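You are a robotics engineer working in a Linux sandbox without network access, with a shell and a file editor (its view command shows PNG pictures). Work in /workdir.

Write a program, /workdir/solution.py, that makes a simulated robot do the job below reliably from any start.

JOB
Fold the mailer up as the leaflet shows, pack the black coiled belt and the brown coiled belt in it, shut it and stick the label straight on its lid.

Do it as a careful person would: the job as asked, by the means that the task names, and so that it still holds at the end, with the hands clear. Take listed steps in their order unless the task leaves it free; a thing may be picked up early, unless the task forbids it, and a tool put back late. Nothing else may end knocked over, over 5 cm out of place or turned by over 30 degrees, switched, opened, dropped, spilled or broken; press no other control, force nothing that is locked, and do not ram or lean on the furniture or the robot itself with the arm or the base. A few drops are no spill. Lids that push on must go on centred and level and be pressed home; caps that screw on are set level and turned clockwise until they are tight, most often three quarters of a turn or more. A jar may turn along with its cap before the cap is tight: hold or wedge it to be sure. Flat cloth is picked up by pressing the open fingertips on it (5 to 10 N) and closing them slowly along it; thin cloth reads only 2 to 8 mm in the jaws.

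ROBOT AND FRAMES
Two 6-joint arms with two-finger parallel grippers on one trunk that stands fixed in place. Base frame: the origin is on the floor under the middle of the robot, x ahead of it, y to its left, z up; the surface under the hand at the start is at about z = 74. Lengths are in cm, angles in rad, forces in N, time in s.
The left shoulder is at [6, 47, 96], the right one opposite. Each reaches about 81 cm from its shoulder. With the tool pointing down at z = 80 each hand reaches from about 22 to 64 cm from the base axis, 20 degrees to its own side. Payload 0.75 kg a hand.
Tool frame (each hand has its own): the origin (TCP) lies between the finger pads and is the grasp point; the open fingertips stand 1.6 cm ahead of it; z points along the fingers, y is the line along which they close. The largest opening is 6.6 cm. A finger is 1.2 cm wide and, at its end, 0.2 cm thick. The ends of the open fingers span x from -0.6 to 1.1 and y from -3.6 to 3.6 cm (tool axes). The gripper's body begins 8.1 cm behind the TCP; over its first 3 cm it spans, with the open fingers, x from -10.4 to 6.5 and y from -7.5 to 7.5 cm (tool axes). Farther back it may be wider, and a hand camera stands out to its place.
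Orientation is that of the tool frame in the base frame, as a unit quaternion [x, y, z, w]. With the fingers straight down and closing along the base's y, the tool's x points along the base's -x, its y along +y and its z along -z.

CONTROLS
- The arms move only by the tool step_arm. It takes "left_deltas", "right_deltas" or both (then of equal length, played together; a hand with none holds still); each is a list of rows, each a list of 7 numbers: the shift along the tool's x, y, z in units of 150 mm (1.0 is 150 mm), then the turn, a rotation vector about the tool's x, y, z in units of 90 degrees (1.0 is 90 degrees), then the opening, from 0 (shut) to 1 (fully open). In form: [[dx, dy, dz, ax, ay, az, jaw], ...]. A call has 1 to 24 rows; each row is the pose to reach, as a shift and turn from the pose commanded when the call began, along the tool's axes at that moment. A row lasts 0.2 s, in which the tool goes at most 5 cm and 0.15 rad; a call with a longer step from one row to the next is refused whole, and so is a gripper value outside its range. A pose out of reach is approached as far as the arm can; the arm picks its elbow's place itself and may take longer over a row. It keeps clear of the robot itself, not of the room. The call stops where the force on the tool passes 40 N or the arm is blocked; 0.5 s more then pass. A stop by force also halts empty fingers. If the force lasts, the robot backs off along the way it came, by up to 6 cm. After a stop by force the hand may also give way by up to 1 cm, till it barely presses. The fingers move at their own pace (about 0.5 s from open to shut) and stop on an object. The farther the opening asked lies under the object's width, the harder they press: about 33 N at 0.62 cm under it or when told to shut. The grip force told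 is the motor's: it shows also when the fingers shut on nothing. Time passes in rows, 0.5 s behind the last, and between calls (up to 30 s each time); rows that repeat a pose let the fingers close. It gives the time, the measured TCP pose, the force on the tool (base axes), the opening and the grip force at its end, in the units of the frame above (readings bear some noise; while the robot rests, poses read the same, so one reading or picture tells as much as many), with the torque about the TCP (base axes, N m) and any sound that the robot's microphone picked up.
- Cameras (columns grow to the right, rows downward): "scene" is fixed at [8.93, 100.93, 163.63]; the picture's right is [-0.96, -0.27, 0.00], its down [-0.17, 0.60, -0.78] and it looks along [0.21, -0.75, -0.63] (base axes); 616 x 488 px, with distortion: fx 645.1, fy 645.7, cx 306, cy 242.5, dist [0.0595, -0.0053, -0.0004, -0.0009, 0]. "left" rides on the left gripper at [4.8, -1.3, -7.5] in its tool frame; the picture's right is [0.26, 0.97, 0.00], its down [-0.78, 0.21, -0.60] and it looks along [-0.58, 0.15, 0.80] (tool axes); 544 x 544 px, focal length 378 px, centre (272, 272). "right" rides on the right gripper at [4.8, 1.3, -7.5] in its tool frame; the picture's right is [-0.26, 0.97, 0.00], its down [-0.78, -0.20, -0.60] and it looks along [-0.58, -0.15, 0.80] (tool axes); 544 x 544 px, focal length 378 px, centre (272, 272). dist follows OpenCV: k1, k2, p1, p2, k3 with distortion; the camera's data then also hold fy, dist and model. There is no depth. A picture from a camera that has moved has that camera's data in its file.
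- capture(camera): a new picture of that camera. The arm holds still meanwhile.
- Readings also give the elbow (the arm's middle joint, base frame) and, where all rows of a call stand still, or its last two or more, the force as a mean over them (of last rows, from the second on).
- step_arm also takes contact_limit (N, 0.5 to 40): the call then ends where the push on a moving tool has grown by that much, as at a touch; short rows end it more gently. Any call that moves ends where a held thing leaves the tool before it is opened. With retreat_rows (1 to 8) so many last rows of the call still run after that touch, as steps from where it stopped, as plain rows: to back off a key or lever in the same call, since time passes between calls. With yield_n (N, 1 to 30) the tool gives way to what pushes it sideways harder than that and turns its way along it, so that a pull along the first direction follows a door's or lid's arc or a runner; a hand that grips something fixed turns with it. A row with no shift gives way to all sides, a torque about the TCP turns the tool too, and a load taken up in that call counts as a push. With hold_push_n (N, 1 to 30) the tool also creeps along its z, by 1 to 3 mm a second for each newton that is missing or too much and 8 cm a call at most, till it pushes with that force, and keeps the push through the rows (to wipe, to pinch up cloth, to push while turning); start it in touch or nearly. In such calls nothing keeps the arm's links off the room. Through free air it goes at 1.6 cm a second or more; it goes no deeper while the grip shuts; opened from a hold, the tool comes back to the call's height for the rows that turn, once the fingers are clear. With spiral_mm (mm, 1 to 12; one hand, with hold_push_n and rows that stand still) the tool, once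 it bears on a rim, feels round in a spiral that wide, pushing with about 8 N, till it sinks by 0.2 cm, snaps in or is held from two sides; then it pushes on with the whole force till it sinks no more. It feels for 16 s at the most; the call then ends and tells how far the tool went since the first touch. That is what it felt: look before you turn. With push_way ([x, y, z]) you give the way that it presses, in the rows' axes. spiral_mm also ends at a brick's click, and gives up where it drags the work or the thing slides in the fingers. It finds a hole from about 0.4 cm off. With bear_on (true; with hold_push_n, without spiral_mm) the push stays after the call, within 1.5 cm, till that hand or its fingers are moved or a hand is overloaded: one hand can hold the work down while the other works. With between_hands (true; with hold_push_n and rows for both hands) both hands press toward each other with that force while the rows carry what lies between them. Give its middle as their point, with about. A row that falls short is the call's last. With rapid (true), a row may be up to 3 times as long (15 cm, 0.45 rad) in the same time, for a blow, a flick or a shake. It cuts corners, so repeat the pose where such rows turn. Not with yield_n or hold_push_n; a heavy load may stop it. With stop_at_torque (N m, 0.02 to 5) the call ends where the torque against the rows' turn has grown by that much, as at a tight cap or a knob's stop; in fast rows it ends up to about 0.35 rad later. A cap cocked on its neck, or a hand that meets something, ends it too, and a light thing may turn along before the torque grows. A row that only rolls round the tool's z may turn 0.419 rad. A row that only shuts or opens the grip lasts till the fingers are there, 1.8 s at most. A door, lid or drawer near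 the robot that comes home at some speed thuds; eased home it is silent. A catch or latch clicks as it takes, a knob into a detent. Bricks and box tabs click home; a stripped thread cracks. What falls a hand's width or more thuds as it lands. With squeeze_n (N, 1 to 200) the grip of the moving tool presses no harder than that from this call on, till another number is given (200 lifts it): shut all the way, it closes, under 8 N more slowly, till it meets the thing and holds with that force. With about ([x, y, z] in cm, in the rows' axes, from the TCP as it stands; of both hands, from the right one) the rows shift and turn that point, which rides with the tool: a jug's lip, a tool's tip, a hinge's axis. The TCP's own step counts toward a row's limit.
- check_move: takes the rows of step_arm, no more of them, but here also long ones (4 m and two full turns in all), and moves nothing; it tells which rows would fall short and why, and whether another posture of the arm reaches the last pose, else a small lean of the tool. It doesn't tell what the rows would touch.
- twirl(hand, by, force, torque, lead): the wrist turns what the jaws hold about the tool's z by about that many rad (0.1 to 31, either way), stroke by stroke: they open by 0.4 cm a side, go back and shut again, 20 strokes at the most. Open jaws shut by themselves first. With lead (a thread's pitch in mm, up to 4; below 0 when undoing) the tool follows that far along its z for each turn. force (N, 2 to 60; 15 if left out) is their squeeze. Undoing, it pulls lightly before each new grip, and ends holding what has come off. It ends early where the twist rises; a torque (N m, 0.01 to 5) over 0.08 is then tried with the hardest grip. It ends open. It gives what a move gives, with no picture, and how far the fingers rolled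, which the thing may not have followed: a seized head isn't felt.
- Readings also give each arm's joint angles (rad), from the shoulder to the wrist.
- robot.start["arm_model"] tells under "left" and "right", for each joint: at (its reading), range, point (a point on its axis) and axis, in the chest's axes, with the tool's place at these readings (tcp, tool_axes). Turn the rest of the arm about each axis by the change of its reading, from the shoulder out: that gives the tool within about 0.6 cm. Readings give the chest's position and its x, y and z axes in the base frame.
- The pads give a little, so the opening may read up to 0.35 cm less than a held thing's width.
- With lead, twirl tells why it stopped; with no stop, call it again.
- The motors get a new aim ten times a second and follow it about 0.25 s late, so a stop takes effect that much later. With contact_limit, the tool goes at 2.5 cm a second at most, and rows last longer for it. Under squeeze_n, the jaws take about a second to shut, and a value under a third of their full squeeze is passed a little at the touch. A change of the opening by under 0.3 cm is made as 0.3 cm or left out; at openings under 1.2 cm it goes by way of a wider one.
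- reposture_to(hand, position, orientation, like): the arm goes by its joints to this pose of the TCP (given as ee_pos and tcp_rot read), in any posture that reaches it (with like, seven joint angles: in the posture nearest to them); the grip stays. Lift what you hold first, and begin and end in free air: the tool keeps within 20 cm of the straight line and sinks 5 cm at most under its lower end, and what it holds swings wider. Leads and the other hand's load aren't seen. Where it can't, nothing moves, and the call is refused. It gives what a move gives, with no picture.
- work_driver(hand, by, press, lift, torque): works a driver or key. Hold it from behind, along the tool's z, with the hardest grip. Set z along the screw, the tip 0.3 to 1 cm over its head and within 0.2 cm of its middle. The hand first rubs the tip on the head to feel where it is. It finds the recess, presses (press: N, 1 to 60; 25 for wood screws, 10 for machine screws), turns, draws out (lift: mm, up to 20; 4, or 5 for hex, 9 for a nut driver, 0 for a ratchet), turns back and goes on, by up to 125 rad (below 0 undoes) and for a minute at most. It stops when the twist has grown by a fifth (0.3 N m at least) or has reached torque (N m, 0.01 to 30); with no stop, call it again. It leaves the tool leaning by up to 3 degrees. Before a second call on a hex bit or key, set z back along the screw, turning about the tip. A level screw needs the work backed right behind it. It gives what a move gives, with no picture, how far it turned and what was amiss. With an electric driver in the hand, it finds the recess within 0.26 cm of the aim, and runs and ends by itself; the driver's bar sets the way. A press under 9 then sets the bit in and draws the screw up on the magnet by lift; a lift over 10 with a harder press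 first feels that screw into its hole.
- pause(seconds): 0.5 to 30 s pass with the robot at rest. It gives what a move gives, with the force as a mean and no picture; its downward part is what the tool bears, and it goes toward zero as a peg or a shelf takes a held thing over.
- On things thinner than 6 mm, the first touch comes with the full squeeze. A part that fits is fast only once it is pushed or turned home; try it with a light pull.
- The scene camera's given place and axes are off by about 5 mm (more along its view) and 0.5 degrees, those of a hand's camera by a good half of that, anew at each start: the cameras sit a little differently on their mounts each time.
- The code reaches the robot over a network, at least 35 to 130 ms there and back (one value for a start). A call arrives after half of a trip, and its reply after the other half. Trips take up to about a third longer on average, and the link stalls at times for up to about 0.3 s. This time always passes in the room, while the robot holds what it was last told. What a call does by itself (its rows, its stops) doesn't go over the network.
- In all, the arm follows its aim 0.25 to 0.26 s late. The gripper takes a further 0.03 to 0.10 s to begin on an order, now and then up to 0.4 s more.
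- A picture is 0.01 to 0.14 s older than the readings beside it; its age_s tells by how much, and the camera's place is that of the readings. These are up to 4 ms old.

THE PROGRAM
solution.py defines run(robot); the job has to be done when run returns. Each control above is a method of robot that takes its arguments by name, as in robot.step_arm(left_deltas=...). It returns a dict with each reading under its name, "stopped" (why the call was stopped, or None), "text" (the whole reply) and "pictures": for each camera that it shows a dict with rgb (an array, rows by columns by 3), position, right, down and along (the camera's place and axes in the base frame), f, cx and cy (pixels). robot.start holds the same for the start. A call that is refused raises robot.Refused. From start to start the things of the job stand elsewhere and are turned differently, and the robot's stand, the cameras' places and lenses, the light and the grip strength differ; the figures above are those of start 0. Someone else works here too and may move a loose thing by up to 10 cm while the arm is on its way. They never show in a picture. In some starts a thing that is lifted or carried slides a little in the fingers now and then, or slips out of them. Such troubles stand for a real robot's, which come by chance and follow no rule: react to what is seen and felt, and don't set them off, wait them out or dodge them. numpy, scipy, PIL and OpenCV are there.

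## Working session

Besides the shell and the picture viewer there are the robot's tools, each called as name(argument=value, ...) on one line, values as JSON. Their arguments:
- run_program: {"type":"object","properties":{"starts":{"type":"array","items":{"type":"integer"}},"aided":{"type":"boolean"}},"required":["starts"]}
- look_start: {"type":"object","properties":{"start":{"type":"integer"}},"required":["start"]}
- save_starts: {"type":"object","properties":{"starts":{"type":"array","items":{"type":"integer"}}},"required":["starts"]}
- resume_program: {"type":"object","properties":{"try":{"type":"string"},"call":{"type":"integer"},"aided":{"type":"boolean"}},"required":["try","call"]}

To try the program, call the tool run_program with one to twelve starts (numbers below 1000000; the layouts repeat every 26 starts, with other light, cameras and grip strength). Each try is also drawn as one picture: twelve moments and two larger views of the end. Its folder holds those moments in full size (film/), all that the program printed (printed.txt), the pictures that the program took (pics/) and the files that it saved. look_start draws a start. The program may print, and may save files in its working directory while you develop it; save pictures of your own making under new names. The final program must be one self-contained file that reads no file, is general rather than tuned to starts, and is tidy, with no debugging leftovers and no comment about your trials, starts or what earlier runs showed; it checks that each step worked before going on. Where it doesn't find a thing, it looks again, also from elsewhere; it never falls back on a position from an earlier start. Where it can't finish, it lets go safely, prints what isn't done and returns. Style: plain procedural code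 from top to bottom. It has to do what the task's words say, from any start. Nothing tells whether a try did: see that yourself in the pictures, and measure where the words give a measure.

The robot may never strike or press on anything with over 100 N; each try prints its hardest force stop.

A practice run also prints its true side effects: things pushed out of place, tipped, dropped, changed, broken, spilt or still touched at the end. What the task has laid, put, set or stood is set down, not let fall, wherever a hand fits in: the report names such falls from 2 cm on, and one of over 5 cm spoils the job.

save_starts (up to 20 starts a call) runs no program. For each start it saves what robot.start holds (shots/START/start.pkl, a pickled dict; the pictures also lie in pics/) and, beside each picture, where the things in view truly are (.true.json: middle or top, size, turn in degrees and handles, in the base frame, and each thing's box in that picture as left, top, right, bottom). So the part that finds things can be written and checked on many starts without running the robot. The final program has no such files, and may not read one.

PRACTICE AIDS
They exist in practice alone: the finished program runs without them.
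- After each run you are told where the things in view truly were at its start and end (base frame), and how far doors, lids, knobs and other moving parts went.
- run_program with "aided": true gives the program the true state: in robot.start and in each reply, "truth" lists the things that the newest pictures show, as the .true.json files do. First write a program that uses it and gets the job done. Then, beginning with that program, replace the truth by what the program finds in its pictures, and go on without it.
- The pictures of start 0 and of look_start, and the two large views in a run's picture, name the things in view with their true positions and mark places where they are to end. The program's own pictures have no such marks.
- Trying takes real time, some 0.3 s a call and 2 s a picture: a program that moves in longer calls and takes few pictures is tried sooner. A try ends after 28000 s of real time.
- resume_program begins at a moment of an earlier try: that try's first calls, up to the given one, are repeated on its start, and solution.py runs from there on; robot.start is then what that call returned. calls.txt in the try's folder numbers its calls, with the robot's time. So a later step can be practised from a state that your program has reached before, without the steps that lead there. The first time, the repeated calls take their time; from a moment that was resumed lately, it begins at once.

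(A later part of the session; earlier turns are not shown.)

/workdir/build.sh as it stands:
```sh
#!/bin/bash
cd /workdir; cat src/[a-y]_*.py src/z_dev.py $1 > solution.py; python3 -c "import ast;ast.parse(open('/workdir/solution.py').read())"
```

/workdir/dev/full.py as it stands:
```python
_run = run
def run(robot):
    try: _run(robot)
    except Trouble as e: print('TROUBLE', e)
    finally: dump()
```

```bash
cd /workdir; cat src/d_room.py src/y_main.py; cat dev/alldry.sh; cat dev/x3.py
```

```text
# ---------------------------------------------------------------- keeping clear

def shell(near, far):
    """Points on a block between two rectangles (x from, x to, y from, y to, z)."""
    points, layers = [], np.linspace(near, far, int(abs(near[4] - far[4])) + 2)
    for x0, x1, y0, y1, z in layers:
        x, y = np.meshgrid(np.linspace(x0, x1, int(x1 - x0) + 2), np.linspace(y0, y1, int(y1 - y0) + 2))
        outer = np.isin(x, (x0, x1)) | np.isin(y, (y0, y1)) | (z == near[4])
        points += [(a, b, z) for a, b in zip(x[outer], y[outer])]
    return np.array(points)


def panel_points(outline):
    outline = np.float32(outline)
    grid = np.meshgrid(*[np.linspace(a, b, int((b - a) / 0.5) + 2) for a, b in zip(outline.min(0), outline.max(0))])
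    return np.array([(x, y, CARD / 2) for x, y in np.reshape(grid, (2, -1)).T
                     if cv2.pointPolygonTest(outline, (float(x), float(y)), True) > -0.05])


FINGER = np.vstack([shell((-0.17, 0.79, 0, 0.2, 1.65), (-0.6, 1.1, 0, 0.35, 0.6)),
                    shell((-0.6, 1.1, 0, 0.35, 0.6), (-2.8, 2.8, 0, 2.6, -5)),
                    shell((-2.8, 2.8, 0, 2.6, -5), (-2.8, 2.8, 0, 2.6, -7.4))])
HAND_BODY = np.vstack([shell((-2.6, 2.6, -7.6, 7.6, -7.4), (-2.6, 2.6, -7.6, 7.6, -10.3)),
                       shell((2.6, 6.5, -3, 3, -7), (2.6, 6.5, -3, 3, -9.5)),
                       shell((-11, -2.6, -2.2, 2.2, -9.5), (-11, -2.6, -2.2, 2.2, -13.5)),
                       shell((-3.2, 3.2, -3.2, 3.2, -10.3), (-3.2, 3.2, -3.2, 3.2, -23))[::2]])
PANEL_POINTS = {name: panel_points(panel[3]) for name, panel in PANELS.items()}


def hand_points(pose):
    finger = FINGER + pose.jaw * GAP / 2 * Y
    return np.vstack([finger, finger * [1, -1, 1], HAND_BODY]) @ pose.R.T + pose.p


def stacked(poses):
    return np.array([pose.p for pose in poses]), np.array([pose.R for pose in poses])


def mailer_points():
    return placed(np.vstack([folded(name, points, S['fold']) for name, points in PANEL_POINTS.items()]), S['box'])


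def map_room(without=()):
    """Note for each place over the map how far it is from the leaflet, the feeder and the belts."""
    heights = S['leaflet'].copy()
    heights[(painted(FEEDER, S['label']) | painted(LABEL, S['label'])) > 0] = FEEDER_HEIGHT
    for colour, belt in S['belts'].items():
        if colour not in without and colour not in S['inside']:
            heights[np.linalg.norm(MAP[..., :2] - belt, axis=2) < BELT_RADIUS + 0.3] = BELT_HEIGHT
    free = np.arange(0, 26, MAP_STEP) >= np.minimum(heights, 18)[..., None]
    S['room'] = np.float32(distance_transform_edt(free) - distance_transform_edt(~free) + 0.5 - free) * MAP_STEP


def room_gap(points):
    cells = np.clip(np.int32((points - MAP[0, 0]) / MAP_STEP + 0.5), 0, np.array(S['room'].shape) - 1)
    return S['room'][cells[..., 0], cells[..., 1], cells[..., 2]]


def hand_gap(points):
    """As `room_gap`, but also from the robot's own trunk."""
    return np.minimum(room_gap(points), np.maximum(points[..., 0] - 16.2, points[..., 2] - 87.5))


def lack(have, need):
    return np.maximum(need - have, 0) ** 2


def cramp(gaps, need):
    """The cost of gaps that are narrower than is comfortable."""
    return lack(gaps, need) + 20 * lack(gaps, 0.8)


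def strain(h, p, R):
    """The cost of poses near or beyond the arm's limits."""
    spare = slack(h, p, R)
    return 50 * lack(spare, 0.2) + 1000 * lack(spare, 0.05)


def crowding(h):
    """A function that tells for poses of a hand how badly they crowd anything or strain the arm."""
    near = cKDTree(np.vstack([mailer_points(), hand_points(S[OTHER[h]]['goal'])]))

    def measure(poses):
        points = np.array([hand_points(pose) for pose in poses])
        gaps = np.min([near.query(points, distance_upper_bound=2.5)[0], hand_gap(points), points[..., 2] - TABLE], 0)
        return cramp(gaps.min(1), 2.5) + strain(h, *stacked(poses))
    return measure


def leg(h, a, b):
    """Poses on a straight line from a to b, with the wrist turning the way that its joints allow."""
    q0, q1 = inverse(h, a.p, a.R), inverse(h, b.p, b.R)
    n = int(max(np.linalg.norm(b.p - a.p) / 2, abs(q1 - q0).max() / 0.2)) + 1
    return [between(a, b, t)._replace(R=forward(h, q0 + (q1 - q0) * t)[1]) for t in np.arange(1, n) / n] + [b]


def travel(h, pose):
    """Go to a pose through free air, by the clearest of some ways."""
    if 'rehearsal' in S:
        S[h]['goal'] = pose
        return S['rehearsal'][h].append(pose)
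    first, measure, out = S[h]['goal']._replace(push=np.zeros(3)), crowding(h), SIDE[h] * box_axes()[:, 1]

    def cost(a, b):
        return measure(leg(h, a, b)).sum() + 0.05 * np.linalg.norm(b.p - a.p)

    def stand_offs(end):
        back, front = -end.R[:, 2], -box_axes()[:, 0]
        return [end._replace(p=end.p + by) for by in (0, 6 * Z, 7 * back, 13 * Z, 4 * back + 9 * out + 4 * Z,
                                                      6 * back + 13 * out + 10 * Z, 5 * back + 5 * front + 12 * Z)]
    starts, ends = [(cost(first, a), a) for a in stand_offs(first)], [(cost(b, pose), b) for b in stand_offs(pose)]
    best = (np.inf, None, None)
    for least, a, b in sorted([(c + d, a, b) for c, a in starts for d, b in ends], key=lambda way: way[0]):
        if least + 0.05 * np.linalg.norm(b.p - a.p) < best[0] - 0.2:
            best = min(best, (least + cost(a, b), a, b), key=lambda way: way[0])
    _, a, b = best
    move(step=4, **{h: [way for way in (a, *leg(h, a, b)[1:-1:2], b, pose) if way is not first]})


def park(h):
    if 'room' not in S:
        move(step=4, **{h: park_pose(h)})
    elif 'rehearsal' not in S:
        travel(h, park_pose(h)._replace(jaw=float(S[h]['holds'] != 'label')))


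# ---------------------------------------------------------------- finding room for a step

def rehearse(steps, sliding=False):
    """Think steps through: the poses that each hand would take and the points that the mailer would cover."""
    before = dict(S)
    S.update({key: copy.copy(S[key]) for key in ('fold', 'belts', 'locked', 'tries', *HANDS)},
             rehearsal=dict(left=[], right=[], card=[], sliding=sliding))
    try:
        for step, *args in steps:
            step(*args)
        S['rehearsal']['card'].append(mailer_points())
        return S['rehearsal']
    finally:
        S.clear()
        S.update(before)


def undersides(clouds):
    """Of many points, the lowest over each square cm."""
    points = np.vstack(clouds)
    points = points[np.argsort(points[:, 2])]
    return points[np.unique(np.round(points[:, :2]) @ [1000, 1], return_index=True)[1]]


def carried(points, boxes):
    """Where points get to that ride with the mailer to each of several places."""
    turns = Rotation.from_rotvec(boxes[:, 2:] * Z).as_matrix()
    return to_box(points) @ turns.transpose(0, 2, 1) + np.c_[boxes[:, :2], np.full(len(boxes), TABLE)][:, None]


def strain_at(h, poses, boxes):
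    """The worst strain of poses that ride with the mailer, for each of several places."""
    (p, R), turns = stacked(poses), Rotation.from_rotvec((boxes[:, 2:] - S['box'][2]) * Z).as_matrix()
    return strain(h, carried(p, boxes), turns[:, None] @ R).max(1)


def place_cost(steps):
    """A function that tells for places of the mailer how cramped and strained some steps would be there."""
    need = rehearse(steps)
    poses = {h: need[h][::1 + len(need[h]) // 80] + need[h][-1:] + [S[h]['goal']] * (S[h]['holds'] == 'pinch')
             for h in HANDS}
    hands = undersides([hand_points(pose) for h in HANDS for pose in poses[h]])
    card = undersides([mailer_points(), *need['card']])[::2]
    feet = np.vstack([hands[hands[:, 2] < TABLE + 0.7], placed([(x, y, 0) for x, y in PANELS['floor'][3]], S['box'])])
    return lambda boxes: (cramp(hand_gap(carried(hands, boxes)).min(1), 2) + cramp(room_gap(carried(card, boxes)).min(1), 1.7)
                          + cramp((carried(feet, boxes)[..., :2] @ S['edge'][0]).min(1) - S['edge'][1], 2.5)
                          + sum(strain_at(h, poses[h], boxes) for h in HANDS if poses[h]))


def best_place(steps, later=()):
    """The cost and the place of the mailer at which some steps go best; later ones count for a little."""
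    here, now = S['box'], place_cost(steps)
    if now(here[None])[0] < 0.9:
        return 0, here
    ahead = place_cost([*steps, *later]) if later else now
    load = undersides([mailer_points(), *(hand_points(S[h]['goal']) for h in HANDS if S[h]['holds'] == 'pinch')])[::2]
    room = min(1.0, room_gap(load).min())

    def cost(boxes):
        sweep = np.min([room_gap(carried(load, here + t * (boxes - here))).min(1) for t in (0.2, 0.4, 0.6, 0.8)], 0)
        return (now(boxes) + 0.5 * np.log1p(ahead(boxes)) + 40 * lack(sweep, room)
                + 0.005 * np.linalg.norm((boxes - here) * [1, 1, 15], axis=1))
    grid, best = np.mgrid[-7:8, -7:8, -4:5].reshape(3, -1).T * [1, 1, 0.07], here
    for boxes in (3 * grid, grid[abs(grid[:, :2]).max(1) < 5]):
        best = best + boxes[cost(best + boxes).argmin()]
    stay, go = now(np.array([here, best]))
    return (go, best) if go < 0.8 * stay - 0.3 else (stay, here)


def watch(h, target, way, distance):
    """Take a picture of a point from about this direction."""
    rng, now = np.random.default_rng(0), inverse(h, *S[h]['goal'][:2])
    poses = [viewing_pose(target, distance, rng.normal(-way[:2] / way[2], 0.45), rng.uniform(-150, 150))
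             for _ in range(400)]
    p, R = stacked(poses)
    costs = (12 * np.linalg.norm(R @ unit([0.42, 0, -0.9]) - unit(way), axis=1) + 500 * lack(slack(h, p, R), 0.25)
             + 0.5 * np.linalg.norm(inverse(h, p, R).T - now, axis=1) + 2 * lack(1.3, abs(inverse(h, p, R)[3]))
             + 0.3 * lack((p + R @ MOUNT[0])[:, 0], 19))
    few = np.argsort(costs)[:25]
    travel(h, poses[few[np.argmin(costs[few] + 2 * crowding(h)([poses[i] for i in few]))]])
    return look(h)


# ---------------------------------------------------------------- the job

TO_PACK = ('black', 'brown')


def clear_hands():
    """Let go of the mailer and of a belt, and draw both hands back."""
    for h in HANDS:
        for _ in range(3):
            try:
                release(h)
                move(step=1.5, options=dict(squeeze_n=200), **{h: drawn_back(S[h]['goal'], 5)})
                park(h)
                break
            except (Trouble, S['robot'].Refused) as trouble:
                print(f'Backing off: {trouble}')


def recover():
    """After a mishap, draw back and look at the mailer afresh from both sides."""
    clear_hands()
    for h in HANDS[::-1]:
        if 'room' in S and not S[h]['holds']:
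            try:
                observe(h)
                park(h)
            except (Trouble, S['robot'].Refused) as trouble:
                print(f'Looking again: {trouble}')
                clear_hands()


def ensure(what, done, step, *args):
    """Try a step, harder each time, until it is seen to be done."""
    for S['effort'] in (0, 1, 2, 3, 3, 3):
        if done():
            return
        try:
            step(*args)
        except (Trouble, S['robot'].Refused) as trouble:
            print(f'Trying to {what}: {trouble}')
            recover()
    if not done():
        raise Trouble('could not ' + what)


def look_around():
    move(step=4, left=park_pose('left'), right=park_pose('right'))
    start = [view_of(name, pic) for name, pic in S['robot'].start['pictures'].items()]
    S['box'] = find_blank(overview(S['effort']) if S['effort'] else start)
    if S['box'] is None:
        raise Trouble('the flat mailer is not seen')
    if not survey(calibrate() + overview(S['effort'])):
        raise Trouble('the label or a belt is not seen')
    map_room()


def get_ready():
    ensure('find the things', lambda: 'room' in S, look_around)
    busy = busy_area()
    for colour in sorted(TO_PACK, key=lambda colour: -busy.query(S['belts'][colour])[0]):
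        place = parking_place(colour, busy)
        ensure(f'put the {colour} belt aside', lambda: np.linalg.norm(S['belts'][colour] - place) < 1
               or busy.query(S['belts'][colour])[0] > 4.2, move_belt, colour, place)
    observe('left')


def lock_side(h):
    ensure(f'lock the {h} wall', lambda: h in S['locked'] and side_stands(h), build_side, h)


def fold_first_corner():
    ensure('raise the back wall', lambda: S['fold']['back'] > 35, raise_back_wall)
    ensure('stand the front wall up', lambda: S['fold']['front'] > 78, stand_front_wall, 'left')
    ensure('stand the back wall up', lambda: S['fold']['back'] > 75, stand_back_wall, 'left')
    lock_side('left')


def fold_the_rest():
    lock_side('right')
    for h in HANDS[::-1]:
        ensure(f'fold the {h} wing', lambda: angle(h, 'tuck') > 52 and angle(h, 'wing') > 86, fold_lid_flaps, h)


def fold_mailer():
    fold_first_corner()
    fold_the_rest()


def make_room_to_finish():
    take_over('right')
    make_room((release, 'right'), (lower_into_mailer, 'left', 3.1), (lower_into_mailer, 'left', -3.1),
              (shut_mailer, 'left'), (lay_label, 'right'), (press_label, 'left'))
    release('right')
    park('right')
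    observe('left')
    S['placed'] = True


def pack_belts():
    ensure('make room for packing', lambda: 'placed' in S, make_room_to_finish)
    for colour in TO_PACK:
        ensure(f'pack the {colour} belt', lambda: colour in S['inside'], pack_belt, colour)


def shut_lid():
    ensure('shut the lid', lambda: S['fold']['lid'] > 86 and S['fold']['tuck'] > 75, shut_mailer, 'left')


def label_lid():
    ensure('stick the label on', lambda: S['stuck'], stick_label)


def run(robot):
    begin(robot)
    steps = [('finding the things', get_ready), ('folding the mailer', fold_mailer), ('packing the belts', pack_belts),
             ('shutting the lid', shut_lid), ('sticking the label on', label_lid)]
    try:
        while steps:
            steps[0][1]()
            steps.pop(0)
    except (Trouble, robot.Refused) as trouble:
        print(f'Giving up: {trouble}.  Not done: {", ".join(what for what, _ in steps)}.')
        if S['right']['holds'] == 'label':
            put_back_label('right')
    clear_hands()


#!/bin/bash
cd /workdir; export OMP_NUM_THREADS=1 OPENBLAS_NUM_THREADS=1; mkdir -p tmp/dry
L=${@:-$(seq 0 25)}
printf '%s\n' $L | xargs -P 2 -I{} sh -c 'python3 dev/dry.py {} -v > tmp/dry/{}.txt 2>&1'
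python3 dev/drysum.py $L
def run(robot):
    try:
        resume(robot, '/workdir/runs/080_start119/s424.pkl'); PEEK[:] = ['outer', 'top', 'inner', 'ear', 'front', 'back']
        observe('left')
        roll_side_wall('left'); observe('left')
    except Trouble as e: print('TROUBLE', e)
    finally: dump(); import builtins; builtins.print(open('out.txt').read())
```

```bash
cd /workdir; cat src/h_pack.py src/i_shut.py; export OMP_NUM_THREADS=1 OPENBLAS_NUM_THREADS=1; time dev/alldry.sh 2 7 25 5 2>&1 | tail -30
```

```text
# ---------------------------------------------------------------- the belts

GRASP_HEIGHT, PACKING_LEAN, FETCHING_LEANS = 0.8, 25, (25, -30, -48)


def grasp_pose(place, grasp, jaw):
    """The fingers on either side of a belt on the table; a grasp is a heading and a lean of the wrist away from it."""
    heading, lean = grasp
    ahead = np.array([cos(heading), sin(heading), 0])
    R = frame(ahead * sin(lean) - Z * cos(lean), np.cross(ahead, Z))
    return Pose(np.array([*place, TABLE + GRASP_HEIGHT]) + 0.6 * sin(lean) * ahead - R @ tip_in_tool(jaw, 0), R, jaw)


def best_grasp(h, places, leans, buckle=None):
    """The cost of the best grasp that suits all these places and keeps off the buckle, and that grasp."""
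    measure, choices = crowding(h), []
    for lean in leans:
        for heading in range(-180, 180, 10):
            poses = [raised(grasp_pose(place, (heading, lean), 1.0), z) for place in places for z in (2, 6, 12)]
            off_buckle = 0 if buckle is None else 15 * sin(heading - buckle) ** 4 + sin(heading - buckle) ** 2
            ease = lack(slack(h, *stacked(poses)).min(), 0.4)
            choices.append((measure(poses).sum() + off_buckle + 10 * ease + (lean != PACKING_LEAN), (heading, lean)))
    return min(choices)


def measure_belt(view, place):
    """Where a belt lies exactly, if it is near a place, else None."""
    outward = np.array([[cos(a), sin(a), 0] for a in range(0, 360, 8)])
    far = outward[:, :2] @ (place - view['place'][:2]) > 0
    rim = BELT_RADIUS * outward + np.where(far, BELT_HEIGHT, 0.2)[:, None] * Z
    shift, shows = fit_outline([view], rim, -outward, [*place, TABLE], np.eye(3), (2, 2, 0, 0))
    return place + shift[:2] if shows > 0.55 else None


def find_buckle(view, place):
    """The way in which a belt's buckle, a straight bar beside the coil, points."""
    bar = np.stack([*np.meshgrid(np.arange(2.68, 3.2, 0.06), np.arange(-1.2, 1.3, 0.1)), np.full((25, 9), 1.6)], -1)

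    def contrast(shape, heading):
        strips = sample(view['grey'], project(view, placed(shape, [*place, np.radians(heading)])))
        return abs(np.median(np.diff(np.log(strips + 15), axis=1), 0)).sum()
    arc = bar - bar[..., 1:2] ** 2 / (2 * BELT_RADIUS) * X
    return max(range(0, 360, 3), key=lambda heading: contrast(bar, heading) - 0.4 * contrast(arc, heading))


def sight_belt(h, colour):
    """Find a belt afresh from nearby, else from farther off, else anywhere.  Returns where its buckle points."""
    was = S['belts'][colour]
    for distance in (28, 42, None):
        target = np.array([*was, TABLE + BELT_HEIGHT])
        views = [watch(h, target, np.array([-0.1, 0, 1]), distance)] if distance else overview(S['effort'])
        found = find_belts(views).get(colour)
        if found is not None:
            place = measure_belt(views[0], found) if distance == 28 else None
            S['belts'][colour] = found if place is None else place
            if place is None or np.linalg.norm(place - was) > 4:
                raise Trouble(f'the {colour} belt has moved')
            return find_buckle(views[0], place)
    raise Trouble(f'the {colour} belt is nowhere to be seen')


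def holds_belt(h):
    return 4.5 < gap(h) < 6


def pick_up_belt(h, colour, leans, *later):
    """Take a belt across its round sides; the grasp, which is returned, also has to suit the later places."""
    buckle = sight_belt(h, colour)
    map_room(without=[colour])
    grasp = best_grasp(h, [S['belts'][colour], *later], leans, buckle)[1]
    if slack(h, *grasp_pose(S['belts'][colour], grasp, 1.0)[:2]) < -0.1:
        raise Trouble(f'the {colour} belt lies out of reach')
    travel(h, raised(drawn_back(grasp_pose(S['belts'][colour], grasp, 1.0), 5), 3))
    place = measure_belt(look(h), S['belts'][colour])
    if place is None:
        raise Trouble(f'the {colour} belt has moved')
    move(step=1, **{h: [raised(grasp_pose(place, grasp, 1.0), z) for z in (3, 0)]})
    move(rest=3, **{h: grasp_pose(place, grasp, 0.65)})
    S[h].update(holds='belt', took=S[h]['goal'])
    if not holds_belt(h):
        raise Trouble(f'missed the {colour} belt')
    move(step=1, **{h: raised(S[h]['goal'], 3.5)})
    return grasp


def set_down_belt(h, pose):
    if not holds_belt(h):
        raise Trouble('a belt has slipped from the fingers')
    move(step=0.5, **{h: pose})
    move(rest=2, **{h: pose._replace(jaw=gap(h) / GAP + 0.14)})
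    S[h]['holds'] = None


def put_back_belt(h):
    """Set a belt down where it was taken, if the hand still has it."""
    if holds_belt(h):
        travel(h, raised(S[h]['took'], 3.5))
        set_down_belt(h, S[h]['took'])
    S[h]['holds'] = None
    move(**{h: S[h]['goal']._replace(jaw=max(S[h]['goal'].jaw, 0.9))})


def hand_for(places, leans):
    """The hand that can best carry a belt between these places."""
    return min(HANDS, key=lambda h: best_grasp(h, places, leans)[0] + (h == 'right'))


def handy(colour):
    """Whether a belt can be taken where it lies with the grasp that packing needs."""
    map_room(without=[colour])
    cost = min(best_grasp(h, [S['belts'][colour]], [PACKING_LEAN])[0] for h in HANDS)
    map_room()
    note('handy', cost)
    return cost < 6


def parking_place(colour, busy):
    """The nearest place for a belt that is well reached and well clear of the busy area and of everything else."""
    here, stay = S['belts'][colour], handy(colour)
    map_room(without=[colour])
    h, places = hand_for([here], FETCHING_LEANS), np.vstack([[*here, TABLE], MAP[::4, ::4].reshape(-1, 3)])
    depth = places[:, :2] @ S['edge'][0] - S['edge'][1]
    costs = (lack(busy.query(places[:, :2])[0], 6.5) + lack(room_gap(places), 7.5) + lack(depth, 8)
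             + lack(48, abs(places[:, 1])) + 0.02 * np.linalg.norm(places[:, :2] - here, axis=1) + lack(places[:, 0], 28))
    costs += np.r_[0 if stay else np.inf, 4 + 100 * lack(slack(h, places[1:] + 3 * Z, DOWN), 0.3)]
    best = min(np.argsort(costs)[:12], key=lambda k: costs[k] + best_grasp(h, [here, places[k, :2]], FETCHING_LEANS)[0])
    map_room()
    return places[best, :2]


def move_belt(colour, place):
    map_room(without=[colour])
    h = hand_for([S['belts'][colour], place], FETCHING_LEANS)
    end = grasp_pose(place, pick_up_belt(h, colour, FETCHING_LEANS, place), 0.65)
    travel(h, raised(end, 3.5))
    set_down_belt(h, end)
    S['belts'][colour] = place
    lift_off(h, 6)
    map_room()
    park(h)


def busy_area():
    """All that the mailer and the hands will sweep close to the table if the belts to be packed are out of the way."""
    map_room(without=TO_PACK)
    need = rehearse([(fold_first_corner,), (fold_the_rest,), (make_room_to_finish,), (shut_mailer, 'left')], sliding=True)
    points = np.vstack([mailer_points(), *need['card'], *(hand_points(pose) for h in HANDS for pose in need[h][::2])])
    map_room()
    return cKDTree(undersides([points[points[:, 2] < TABLE + BELT_HEIGHT + 1.2]])[:, :2])


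def packing_pose(h, y):
    """A belt rests on the floor, so far to the left; the hand keeps in front of the wings."""
    y = y * SIDE[h]
    return at(h, [1.3, y, CARD + GRASP_HEIGHT + 0.3], leaning(-PACKING_LEAN - 1, -2.9 * y, -90), 0.65)


def lower_into_mailer(h, y):
    pose = packing_pose(h, y)
    travel(h, raised(drawn_back(pose, 6), 3))
    move(step=1, **{h: [drawn_back(pose, 6), drawn_back(pose, 1.5)]})


def belts_inside(view):
    """The belts that a picture shows in the open mailer, each with how far to the left it lies."""
    ring = np.array([[r * cos(a), r * sin(a), CARD + BELT_HEIGHT] for a in range(0, 360, 15) for r in (1.2, 2.1)])
    places = np.mgrid[-2.5:2.6:0.5, -5.5:5.6:0.25, :1].reshape(3, -1).T
    rings = placed(places[:, None] + ring, S['box'])
    red, green, blue = np.log(sample_rgb(view, project(view, rings)) + 15).transpose(2, 0, 1)
    hues = {'black': red - blue < 0.18, 'brown': red - green > 0.08 + 0.66 * (green - blue)}
    shares = {colour: (hue * (steepness(view, rings) > 0)).mean(1) for colour, hue in hues.items()}
    note('shares', {colour: round(share.max(), 2) for colour, share in shares.items()})
    return {colour: places[share.argmax(), 1] for colour, share in shares.items() if share.max() > 0.6}


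def look_inside(h):
    S['inside'] = belts_inside(observe(h)[0])
    note('inside', S['inside'])
    park(h)


def pack_belt(colour):
    if S['effort']:
        look_inside('left')
    if colour not in S['inside']:
        if not handy(colour):
            move_belt(colour, parking_place(colour, cKDTree(undersides([mailer_points()])[:, :2])))
        map_room(without=[colour])
        h = hand_for([S['belts'][colour]], [PACKING_LEAN])
        first = next(iter(S['inside'].values()), -3.1 * SIDE[h])
        y = -np.copysign(np.clip(6.2 - abs(first), 3.1, 4.2), first)
        pick_up_belt(h, colour, [PACKING_LEAN])
        lower_into_mailer(h, y)
        set_down_belt(h, packing_pose(h, y))
        out = drawn_back(S[h]['goal'], 6)
        move(step=1, **{h: [out, raised(out, 2)]})
        look_inside(h)


# ---------------------------------------------------------------- the lid

LID_TOP = 6.25


def crease_lid(h):
    """Push the lid most of the way down, so that it stays half shut."""
    def pushing(fold, force=3):
        push = np.interp(fold['lid'], [0, 30], [0, force]) * axes(h, 'lid', fold)[:, 2]
        return at(h, spot(h, 'lid', [19.2, 1, -0.5], fold), pitched(X, np.interp(fold['lid'], [0, 60], [12, 0]), 1, 18),
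                  push=push)
    start = {'lid': angle(h, 'lid') - 9}
    travel(h, raised(pushing(start, 0), 5))
    move(**{h: pushing(start, 0)})
    expect(h, start)
    bend(h, [{'lid': 35}, {'lid': 72 + 3 * S['effort']}], pushing, step=1)
    wait(4)
    bend(h, [{'lid': 24}], lambda fold: pushing(fold, 0))
    lift_off(h, 4)
    expect(h, {'lid': 36})


def tuck_in(h):
    """Set the fingers astride the lid's end, bend the tuck flap between them and steer it in behind the front wall."""
    def on_lid(fold, lean, jaw, push):
        return at(h, spot(h, 'lid', [18.0, 1, -0.05], fold), pitched(X, lean, 1, 18), jaw, 1, push)

    def astride(fold):
        way = spot(h, 'lid', [18.0, 1, -0.05], fold) - spot(h, 'tuck', [23.8, 1, -0.05], fold)
        return on_lid(fold, -np.degrees(np.arctan2(way[2], way[0])), np.linalg.norm(way) / GAP,
                      np.interp(fold['tuck'], [75, 115], [0, 3]) * X)

    def pressing(fold):
        return on_lid(fold, np.interp(fold['lid'], [70, 80], [-30, 0]), np.interp(fold['lid'], [70, 80], [0.6, 0.8]), -5 * Z)
    travel(h, drawn_back(astride(bent(h, {})), 4))
    move(step=0.8, **{h: astride(bent(h, {}))})
    bend(h, [{'lid': 49, 'tuck': angle(h, 'tuck') + 8}], astride, step=0.5)
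    bend(h, [{'lid': 51, 'tuck': 116 + 3 * S['effort']}], astride, step=0.5)
    bend(h, [{'lid': 70, 'tuck': 112}], astride, step=0.5)
    bend(h, [{'lid': 88, 'tuck': 90}], pressing, step=0.8)
    lift_off(h, 4)
    expect(h, {'left wing': 90, 'right wing': 90})


def press_lid(h):
    hold(h, [-3.3, 2, LID_TOP], leaning(10, 30, 0), 15 + 4 * S['effort'])
    expect(h, {'lid': 90})
    lift_off(h)


def hold_for_lid(h):
    hold(h, [0, 8.1, LID_TOP], leaning(-10, 41, 90), 20)


def shut_mailer(h):
    do(h, hold_for_lid, crease_lid, lambda: angle(h, 'lid') > 27)
    do(h, hold_for_lid, tuck_in, lambda: angle(h, 'lid') > 68 and angle(h, 'lid') + angle(h, 'tuck') > 172)
    release(OTHER[h])
    press_lid(h)
    observe(h)


# ---------------------------------------------------------------- the label

LABEL_PLACE = np.array([0.0, -2.0, LID_TOP + 0.05])


def fit_label(views, middle, axes, ranges):
    """The shift and twist, within ranges, at which pictures show the label; None if they do not."""
    rim, outward = along_outline(LABEL, 0.5, 1)
    offset, shows = fit_outline(views, rim * [1, 1, 0], outward, middle, axes, ranges)
    note('label', offset * [1, 1, 1, 57.3], shows)
    return offset if shows > 0.5 else None


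def sight_label(h):
    """Find the label on its feeder afresh from nearby, else anywhere."""
    middle, axes = np.array([*S['label'][:2], TABLE + FEEDER_HEIGHT]), rot(2, S['label'][2])
    offset = fit_label([watch(h, middle, np.array([-0.1, 0, 1]), 24)], middle, axes, (2.4, 2.4, 0, 0.2))
    if offset is None:
        found = find_label(overview(S['effort']))
        S['label'] = S['label'] if found is None else found
        raise Trouble('the label is not where it was')
    S['label'] = S['label'] + [*(axes @ offset[:3])[:2], offset[3]]


def peeling_way(pitch, side):
    """Poses that run the lower finger under the label's free end, lift it, pinch it and peel the label up."""
    u = rot(2, S['label'][2])[:, 0]
    R, end = pitched(-u, pitch, 1, side), np.array([*S['label'][:2], TABLE + FEEDER_HEIGHT]) - 4 * u
    under, wide = end + 1.4 * (sin(pitch) * u - cos(pitch) * Z) - 0.6 * Z, (1.4 * cos(pitch) + 1.7) / sin(pitch) / GAP
    held = end + (2.35 - 1.1 * sin(pitch)) * u + 0.8 * cos(pitch) * Z
    way = [(under - 3 * R[:, 2], wide), (under, wide), (under + 1.5 * Z + 0.1 * u, wide), (held, 0.3), (held, 0.0),
           (held + 7 * ((1 - sin(pitch)) * u + cos(pitch) * Z), 0.0)]
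    return [Pose(point - R @ tip_in_tool(jaw, 1), R, jaw) for point, jaw in way]


def peeling_lean():
    """How far the hand best leans back and to one side as it takes the label."""
    def cost(lean):
        way = peeling_way(*lean)
        return (strain('right', *stacked(way)).max() + cramp(hand_gap(hand_points(way[0])).min(), 1.2)
                + ((lean[0] - 52) / 25) ** 2 + ((lean[1] - 5) / 40) ** 2)
    return min(((pitch, side) for pitch in range(36, 57, 4) for side in range(-35, 36, 5)), key=cost)


def peel_label(h):
    """Take the label so that it stands straight out of the fingers."""
    sight_label(h)
    map_room()
    S['peeled'] = peeling_lean()
    note('lean', S['peeled'])
    first, *way, last = peeling_way(*S['peeled'])
    travel(h, first)
    move(step=0.5, rest=2, **{h: way})
    S[h]['holds'] = 'label'
    move(step=0.5, **{h: last})
    move(step=1, **{h: raised(last, 4)})


def put_back_label(h):
    *_, held, last = peeling_way(*S['peeled'])
    travel(h, last)
    move(step=0.5, **{h: held})
    let_go(h, 0.3)


def sight_held_label(h):
    """Look at the mailer and at the label that the other hand holds over it; returns the label's offset."""
    middle = LABEL_PLACE + [0.45, 0, 4.35]
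    views = [watch(h, to_base(middle), box_axes() @ way, 24) for way in ([0.3, 0.75, 0.6], [0.35, 0.35, 0.87])]
    track(views)
    offset = fit_label(views, to_base(middle), box_axes() @ rot(1, np.radians(35)), (2, 2, 1.2, 0.5))
    if offset is None:
        S[OTHER[h]]['holds'] = None
        raise Trouble('the label is not in the fingers')
    return offset


def lay_label(h):
    """Set the label's far end on the lid and lower the rest; the other hand holds it while the fingers slip out."""
    R, far = pitched(-X, 60, -1, -(S.get('peeled') or peeling_lean())[1]), mirror(h) @ LABEL_PLACE + 4.1 * X
    along = across = twist = 0

    def laying(a, up=0, jaw=0, back=0):
        slope = rot(1, np.radians(a))
        untwist = slope @ rot(2, -twist) @ slope.T
        point = far - 4 * slope[:, 0] - untwist @ slope @ [2.8 + along, across, 0]
        return at(h, point + up * Z - back * X, untwist @ R, jaw, -1)
    travel(h, laying(30, 2.5))
    if 'rehearsal' not in S:
        along, across, _, twist = sight_held_label(OTHER[h]) * [1, SIDE[h], 1, SIDE[h]]
    move(step=0.4, **{h: [laying(30, 2.5), laying(30, -0.1), laying(20), laying(12), laying(6)]})
    hold(OTHER[h], LABEL_PLACE + 2.5 * X, leaning(10, 38, 0), 10)
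    move(rest=1, **{h: laying(6, 0, 0.25)})
    S[h]['holds'], S['laid'] = None, True
    move(step=0.4, **{h: [laying(6, 0, 0.25, 1.5), laying(6, 0.8, 0.25, 3.5), laying(6, 3, 0.25, 4.5)]})
    release(OTHER[h])
    park(h)


def press_label(h):
    for x in (3, 0, -3):
        point = mirror(h) @ LABEL_PLACE + x * X
        level = touch_down(h, point, leaning(0, 0), 0.55)
        move(rest=3, **{h: at(h, [*point[:2], level], leaning(0, 0), 0.55, push=-10 * Z)})
        lift_off(h)


def stick_label():
    if not S['laid']:
        if S['right']['holds'] != 'label':
            observe('right')
            peel_label('right')
        lay_label('right')
    press_label('left')
    offset = fit_label(observe('left'), to_base(LABEL_PLACE - 0.15 * Z), box_axes(), (2, 2, 0, 0.3))
    if offset is None or abs(offset[3]) > 0.15:
        raise Trouble('the label does not lie straight on the lid')
    S['stuck'] = True


2 ROr lift_side_wall/scoop/touch_down 0.60 x1; SLr label_lid/stick_label/peel_label -0.17 x1
7 
25 
5 
real	2m20.538s
user	4m5.365s
sys	0m14.186s
```

```bash
cd /workdir; ./build.sh dev/full.py; wc -l solution.py
```

```text
2490 solution.py
```

run_program(starts=[210,215,218,220,221,222,223,224,225,226,227,233], aided=true)

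```text
start 210: the program ran to its end; ended at 1580 s after 636 calls; force stops 0; side effects: pk label is still touched; picture: runs/087_start210/film.png
truly, at the start (base frame, cm): mailer middle [25.0, 2.1, 74.1], turned -92.0 degrees; coiled belt middle [50.4, 24.0, 74.9], turned 82.0 degrees; mailer inside top [25.4, 2.1, 74.3], turned -92.0 degrees; coiled belt middle [40.7, 21.7, 74.9], turned 128.0 degrees; label middle [32.5, -27.9, 81.5], turned -67.0 degrees; mailer left back ear middle [33.3, 12.6, 74.1], turned to 0.0 degrees (shut 90.0, open 0.0); mailer left lid wing middle [41.4, 11.4, 74.1], turned to 0.0 degrees (shut 90.0, open 0.0); mailer left inner wall middle [25.6, 20.4, 74.1], turned to -0.0 degrees (shut 90.0, open 0.0); mailer left wall top middle [25.5, 17.2, 74.1], turned to -0.0 degrees (shut 90.0, open 0.0); mailer left outer wall middle [25.4, 13.9, 74.1], turned to -0.0 degrees (shut 90.0, open 0.0); coiled belt middle [38.4, 35.8, 74.9], turned -130.0 degrees; mailer right back ear middle [32.6, -8.9, 74.1], turned to 0.0 degrees (shut 90.0, open 0.0); label feeder middle [36.4, -26.2, 77.7], turned -67.0 degrees; mailer right wall top middle [24.5, -13.0, 74.1], turned to -0.0 degrees (shut 90.0, open 0.0); mailer right outer wall middle [24.6, -9.7, 74.1], turned to -0.0 degrees (shut 90.0, open 0.0); mailer right lid wing middle [40.7, -8.3, 74.1], turned to 0.0 degrees (shut 90.0, open 0.0)
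truly, at the end (base frame, cm): mailer middle [41.5, 6.1, 74.2], turned -85.0 degrees; label middle [15.4, -42.9, 96.3], turned -21.0 degrees; coiled belt middle [38.4, 35.8, 74.9], turned -130.0 degrees; mailer left wall top middle [40.7, 14.6, 80.1], turned to 89.0 degrees (shut 90.0, open 0.0); mailer left outer wall middle [40.7, 15.0, 77.1], turned to 89.5 degrees (shut 90.0, open 0.0); mailer left inner wall middle [40.7, 14.2, 77.2], turned to 90.3 degrees (shut 90.0, open 0.0); mailer left lid wing middle [40.9, 13.5, 77.7], turned to 97.9 degrees (shut 90.0, open 0.0); label feeder middle [36.4, -26.2, 77.7], turned -67.0 degrees; mailer lid middle [41.5, 6.1, 79.8], turned to 91.5 degrees (shut 90.0, open 0.0); mailer front wall middle [36.3, 5.7, 77.1], turned to 89.2 degrees (shut 90.0, open 0.0); mailer tuck flap middle [36.6, 5.7, 77.0], turned to 88.1 degrees (shut 90.0, open 0.0); mailer back wall middle [46.5, 6.6, 77.1], turned to 91.2 degrees (shut 90.0, open 0.0)
truly, parts that move: mailer left back ear turns from 90 (shut) to 0 (open) degrees: 0 at the start, -67.7 to 146 on the way, 89.5 at the end; mailer left lid wing turns from 90 (shut) to 0 (open) degrees: 0 at the start, 0 to 164.6 on the way, 97.9 at the end; mailer left inner wall turns from 90 (shut) to 0 (open) degrees: -0 at the start, -0 to 110.3 on the way, 90.3 at the end; mailer left wall top turns from 90 (shut) to 0 (open) degrees: -0 at the start, -0.5 to 92.3 on the way, 89 at the end; mailer left outer wall turns from 90 (shut) to 0 (open) degrees: -0 at the start, -1.6 to 91.5 on the way, 89.5 at the end; mailer right back ear turns from 90 (shut) to 0 (open) degrees: 0 at the start, -16.9 to 152.7 on the way, 89.5 at the end; mailer right wall top turns from 90 (shut) to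 0 (open) degrees: -0 at the start, -0.3 to 99.1 on the way, 94.8 at the end; mailer right outer wall turns from 90 (shut) to 0 (open) degrees: -0 at the start, -10.8 to 90.4 on the way, 89.6 at the end

start 215: the program ran to its end; ended at 1483 s after 578 calls; force stops 1, the hardest at 40 N; side effects: none; picture: runs/087_start215/film.png
truly, at the start (base frame, cm): mailer middle [34.3, 11.7, 74.1], turned -101.0 degrees; coiled belt middle [29.0, 36.3, 74.9], turned -64.0 degrees; mailer inside top [34.7, 11.6, 74.3], turned -101.0 degrees; coiled belt middle [28.1, 56.9, 74.9], turned -73.0 degrees; label middle [55.5, -19.9, 81.5], turned -82.0 degrees; mailer right outer wall middle [31.9, 0.1, 74.1], turned to -0.0 degrees (shut 90.0, open 0.0); mailer right back ear middle [40.0, -0.4, 74.1], turned to 0.0 degrees (shut 90.0, open 0.0); mailer right wall top middle [31.3, -3.1, 74.1], turned to -0.0 degrees (shut 90.0, open 0.0); mailer right inner wall middle [30.7, -6.2, 74.1], turned to -0.0 degrees (shut 90.0, open 0.0); mailer right front ear middle [24.4, 2.8, 74.1], turned to -0.0 degrees (shut 90.0, open 0.0); mailer back wall middle [42.2, 10.1, 74.1], turned to -0.0 degrees (shut 90.0, open 0.0); mailer right lid wing middle [48.1, -1.1, 74.1], turned to 0.0 degrees (shut 90.0, open 0.0); coiled belt middle [43.4, 45.8, 74.9], turned -130.0 degrees; mailer front wall middle [26.4, 13.3, 74.1], turned to 0.0 degrees (shut 90.0, open 0.0); mailer lid middle [50.0, 8.5, 74.1], turned to -0.0 degrees (shut 90.0, open 0.0); mailer left inner wall middle [37.9, 29.6, 74.1], turned to -0.0 degrees (shut 90.0, open 0.0)
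truly, at the end (base frame, cm): label middle [41.5, 2.5, 80.0], turned -71.0 degrees; coiled belt middle [43.4, 45.8, 74.9], turned -130.0 degrees; mailer left wall top middle [38.0, 13.2, 80.1], turned to 89.2 degrees (shut 90.0, open 0.0); mailer left outer wall middle [37.9, 13.5, 77.1], turned to 89.5 degrees (shut 90.0, open 0.0); mailer left lid wing middle [38.4, 12.1, 77.7], turned to 98.6 degrees (shut 90.0, open 0.0); mailer lid middle [40.6, 5.1, 79.8], turned to 91.5 degrees (shut 90.0, open 0.0); mailer front wall middle [35.6, 3.5, 77.1], turned to 89.3 degrees (shut 90.0, open 0.0); mailer tuck flap middle [35.9, 3.6, 77.0], turned to 88.1 degrees (shut 90.0, open 0.0); mailer back wall middle [45.4, 6.6, 77.1], turned to 91.2 degrees (shut 90.0, open 0.0); mailer right wall top middle [43.2, -3.0, 80.0], turned to 94.3 degrees (shut 90.0, open 0.0); mailer right inner wall middle [43.1, -2.7, 77.1], turned to 85.0 degrees (shut 90.0, open 0.0); label feeder middle [59.8, -19.2, 77.7], turned -82.0 degrees
truly, parts that move: mailer right outer wall turns from 90 (shut) to 0 (open) degrees: -0 at the start, -9.6 to 90.4 on the way, 89.6 at the end; mailer right back ear turns from 90 (shut) to 0 (open) degrees: 0 at the start, -18.7 to 152.4 on the way, 89.5 at the end; mailer right wall top turns from 90 (shut) to 0 (open) degrees: -0 at the start, -0.3 to 99.7 on the way, 94.3 at the end; mailer right inner wall turns from 90 (shut) to 0 (open) degrees: -0 at the start, -0.1 to 109.7 on the way, 85 at the end; mailer right front ear turns from 90 (shut) to 0 (open) degrees: -0 at the start, -24.3 to 142.8 on the way, 89.4 at the end; mailer back wall turns from 90 (shut) to 0 (open) degrees: -0 at the start, -0 to 102.8 on the way, 91.2 at the end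; mailer right lid wing turns from 90 (shut) to 0 (open) degrees: 0 at the start, -0.7 to 165.9 on the way, 98.4 at the end; mailer front wall turns from 90 (shut) to 0 (open) degrees: 0 at the start, 0 to 145.1 on the way, 89.3 at the end

start 218: the program ran to its end; ended at 1466 s after 562 calls; force stops 0; side effects: none; picture: runs/087_start218/film.png
truly, at the start (base frame, cm): mailer middle [35.2, 0.5, 74.1], turned -118.0 degrees; coiled belt middle [58.6, 22.7, 74.9], turned 33.0 degrees; mailer inside top [35.5, 0.3, 74.3], turned -118.0 degrees; coiled belt middle [30.9, 26.8, 74.9], turned 33.0 degrees; label middle [56.8, -32.9, 81.5], turned -73.0 degrees; mailer right outer wall middle [29.6, -9.9, 74.1], turned to -0.0 degrees (shut 90.0, open 0.0); mailer right back ear middle [37.1, -12.7, 74.1], turned to 0.0 degrees (shut 90.0, open 0.0); mailer right wall top middle [28.0, -12.8, 74.1], turned to -0.0 degrees (shut 90.0, open 0.0); mailer right inner wall middle [26.5, -15.6, 74.1], turned to -0.0 degrees (shut 90.0, open 0.0); mailer left inner wall middle [43.9, 16.6, 74.1], turned to -0.0 degrees (shut 90.0, open 0.0); mailer right front ear middle [23.1, -5.2, 74.1], turned to -0.0 degrees (shut 90.0, open 0.0); mailer right lid wing middle [44.6, -15.8, 74.1], turned to 0.0 degrees (shut 90.0, open 0.0); mailer left wall top middle [42.4, 13.8, 74.1], turned to -0.0 degrees (shut 90.0, open 0.0); mailer back wall middle [42.3, -3.4, 74.1], turned to -0.0 degrees (shut 90.0, open 0.0); coiled belt middle [48.4, 30.8, 74.9], turned -130.0 degrees; mailer left front ear middle [33.3, 13.7, 74.1], turned to -0.0 degrees (shut 90.0, open 0.0)
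truly, at the end (base frame, cm): label middle [41.0, 3.4, 80.0], turned -72.0 degrees; mailer left wall top middle [38.3, 13.9, 80.0], turned to 93.0 degrees (shut 90.0, open 0.0); coiled belt middle [48.4, 30.8, 74.9], turned -130.0 degrees; mailer left outer wall middle [38.2, 14.2, 77.1], turned to 89.5 degrees (shut 90.0, open 0.0); mailer left lid wing middle [38.7, 12.9, 77.7], turned to 98.8 degrees (shut 90.0, open 0.0); mailer lid middle [40.9, 5.8, 79.8], turned to 91.5 degrees (shut 90.0, open 0.0); mailer front wall middle [35.9, 4.2, 77.1], turned to 89.2 degrees (shut 90.0, open 0.0); mailer tuck flap middle [36.2, 4.3, 77.0], turned to 88.1 degrees (shut 90.0, open 0.0); mailer back wall middle [45.7, 7.3, 77.1], turned to 91.2 degrees (shut 90.0, open 0.0); label feeder middle [60.9, -31.7, 77.7], turned -73.0 degrees; mailer right wall top middle [43.4, -2.3, 80.0], turned to 94.8 degrees (shut 90.0, open 0.0); floor fan vanes middle [42.6, 77.2, 99.0], turned to 0.0 degrees (shut 0.0, open 180.0); mailer right outer wall middle [43.5, -2.6, 77.1], turned to 89.6 degrees (shut 90.0, open 0.0); mailer right inner wall middle [43.3, -2.0, 77.1], turned to 84.5 degrees (shut 90.0, open 0.0)
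truly, parts that move: mailer right outer wall turns from 90 (shut) to 0 (open) degrees: -0 at the start, -7.6 to 90.4 on the way, 89.6 at the end; mailer right back ear turns from 90 (shut) to 0 (open) degrees: 0 at the start, -14.4 to 154.4 on the way, 89.5 at the end; mailer right wall top turns from 90 (shut) to 0 (open) degrees: -0 at the start, -0.4 to 99.2 on the way, 94.8 at the end; mailer right inner wall turns from 90 (shut) to 0 (open) degrees: -0 at the start, -0.1 to 109.6 on the way, 84.5 at the end; mailer left inner wall turns from 90 (shut) to 0 (open) degrees: -0 at the start, -0 to 109.6 on the way, 86.3 at the end; mailer right front ear turns from 90 (shut) to 0 (open) degrees: -0 at the start, -25.3 to 141.4 on the way, 89.4 at the end; mailer right lid wing turns from 90 (shut) to 0 (open) degrees: 0 at the start, -1.9 to 164.6 on the way, 97.4 at the end; mailer left wall top turns from 90 (shut) to 0 (open) degrees: -0 at the start, -0.9 to 94.9 on the way, 93 at the end

start 220: the program ran to its end; ended at 1584 s after 604 calls; force stops 0; side effects: none; picture: runs/087_start220/film.png
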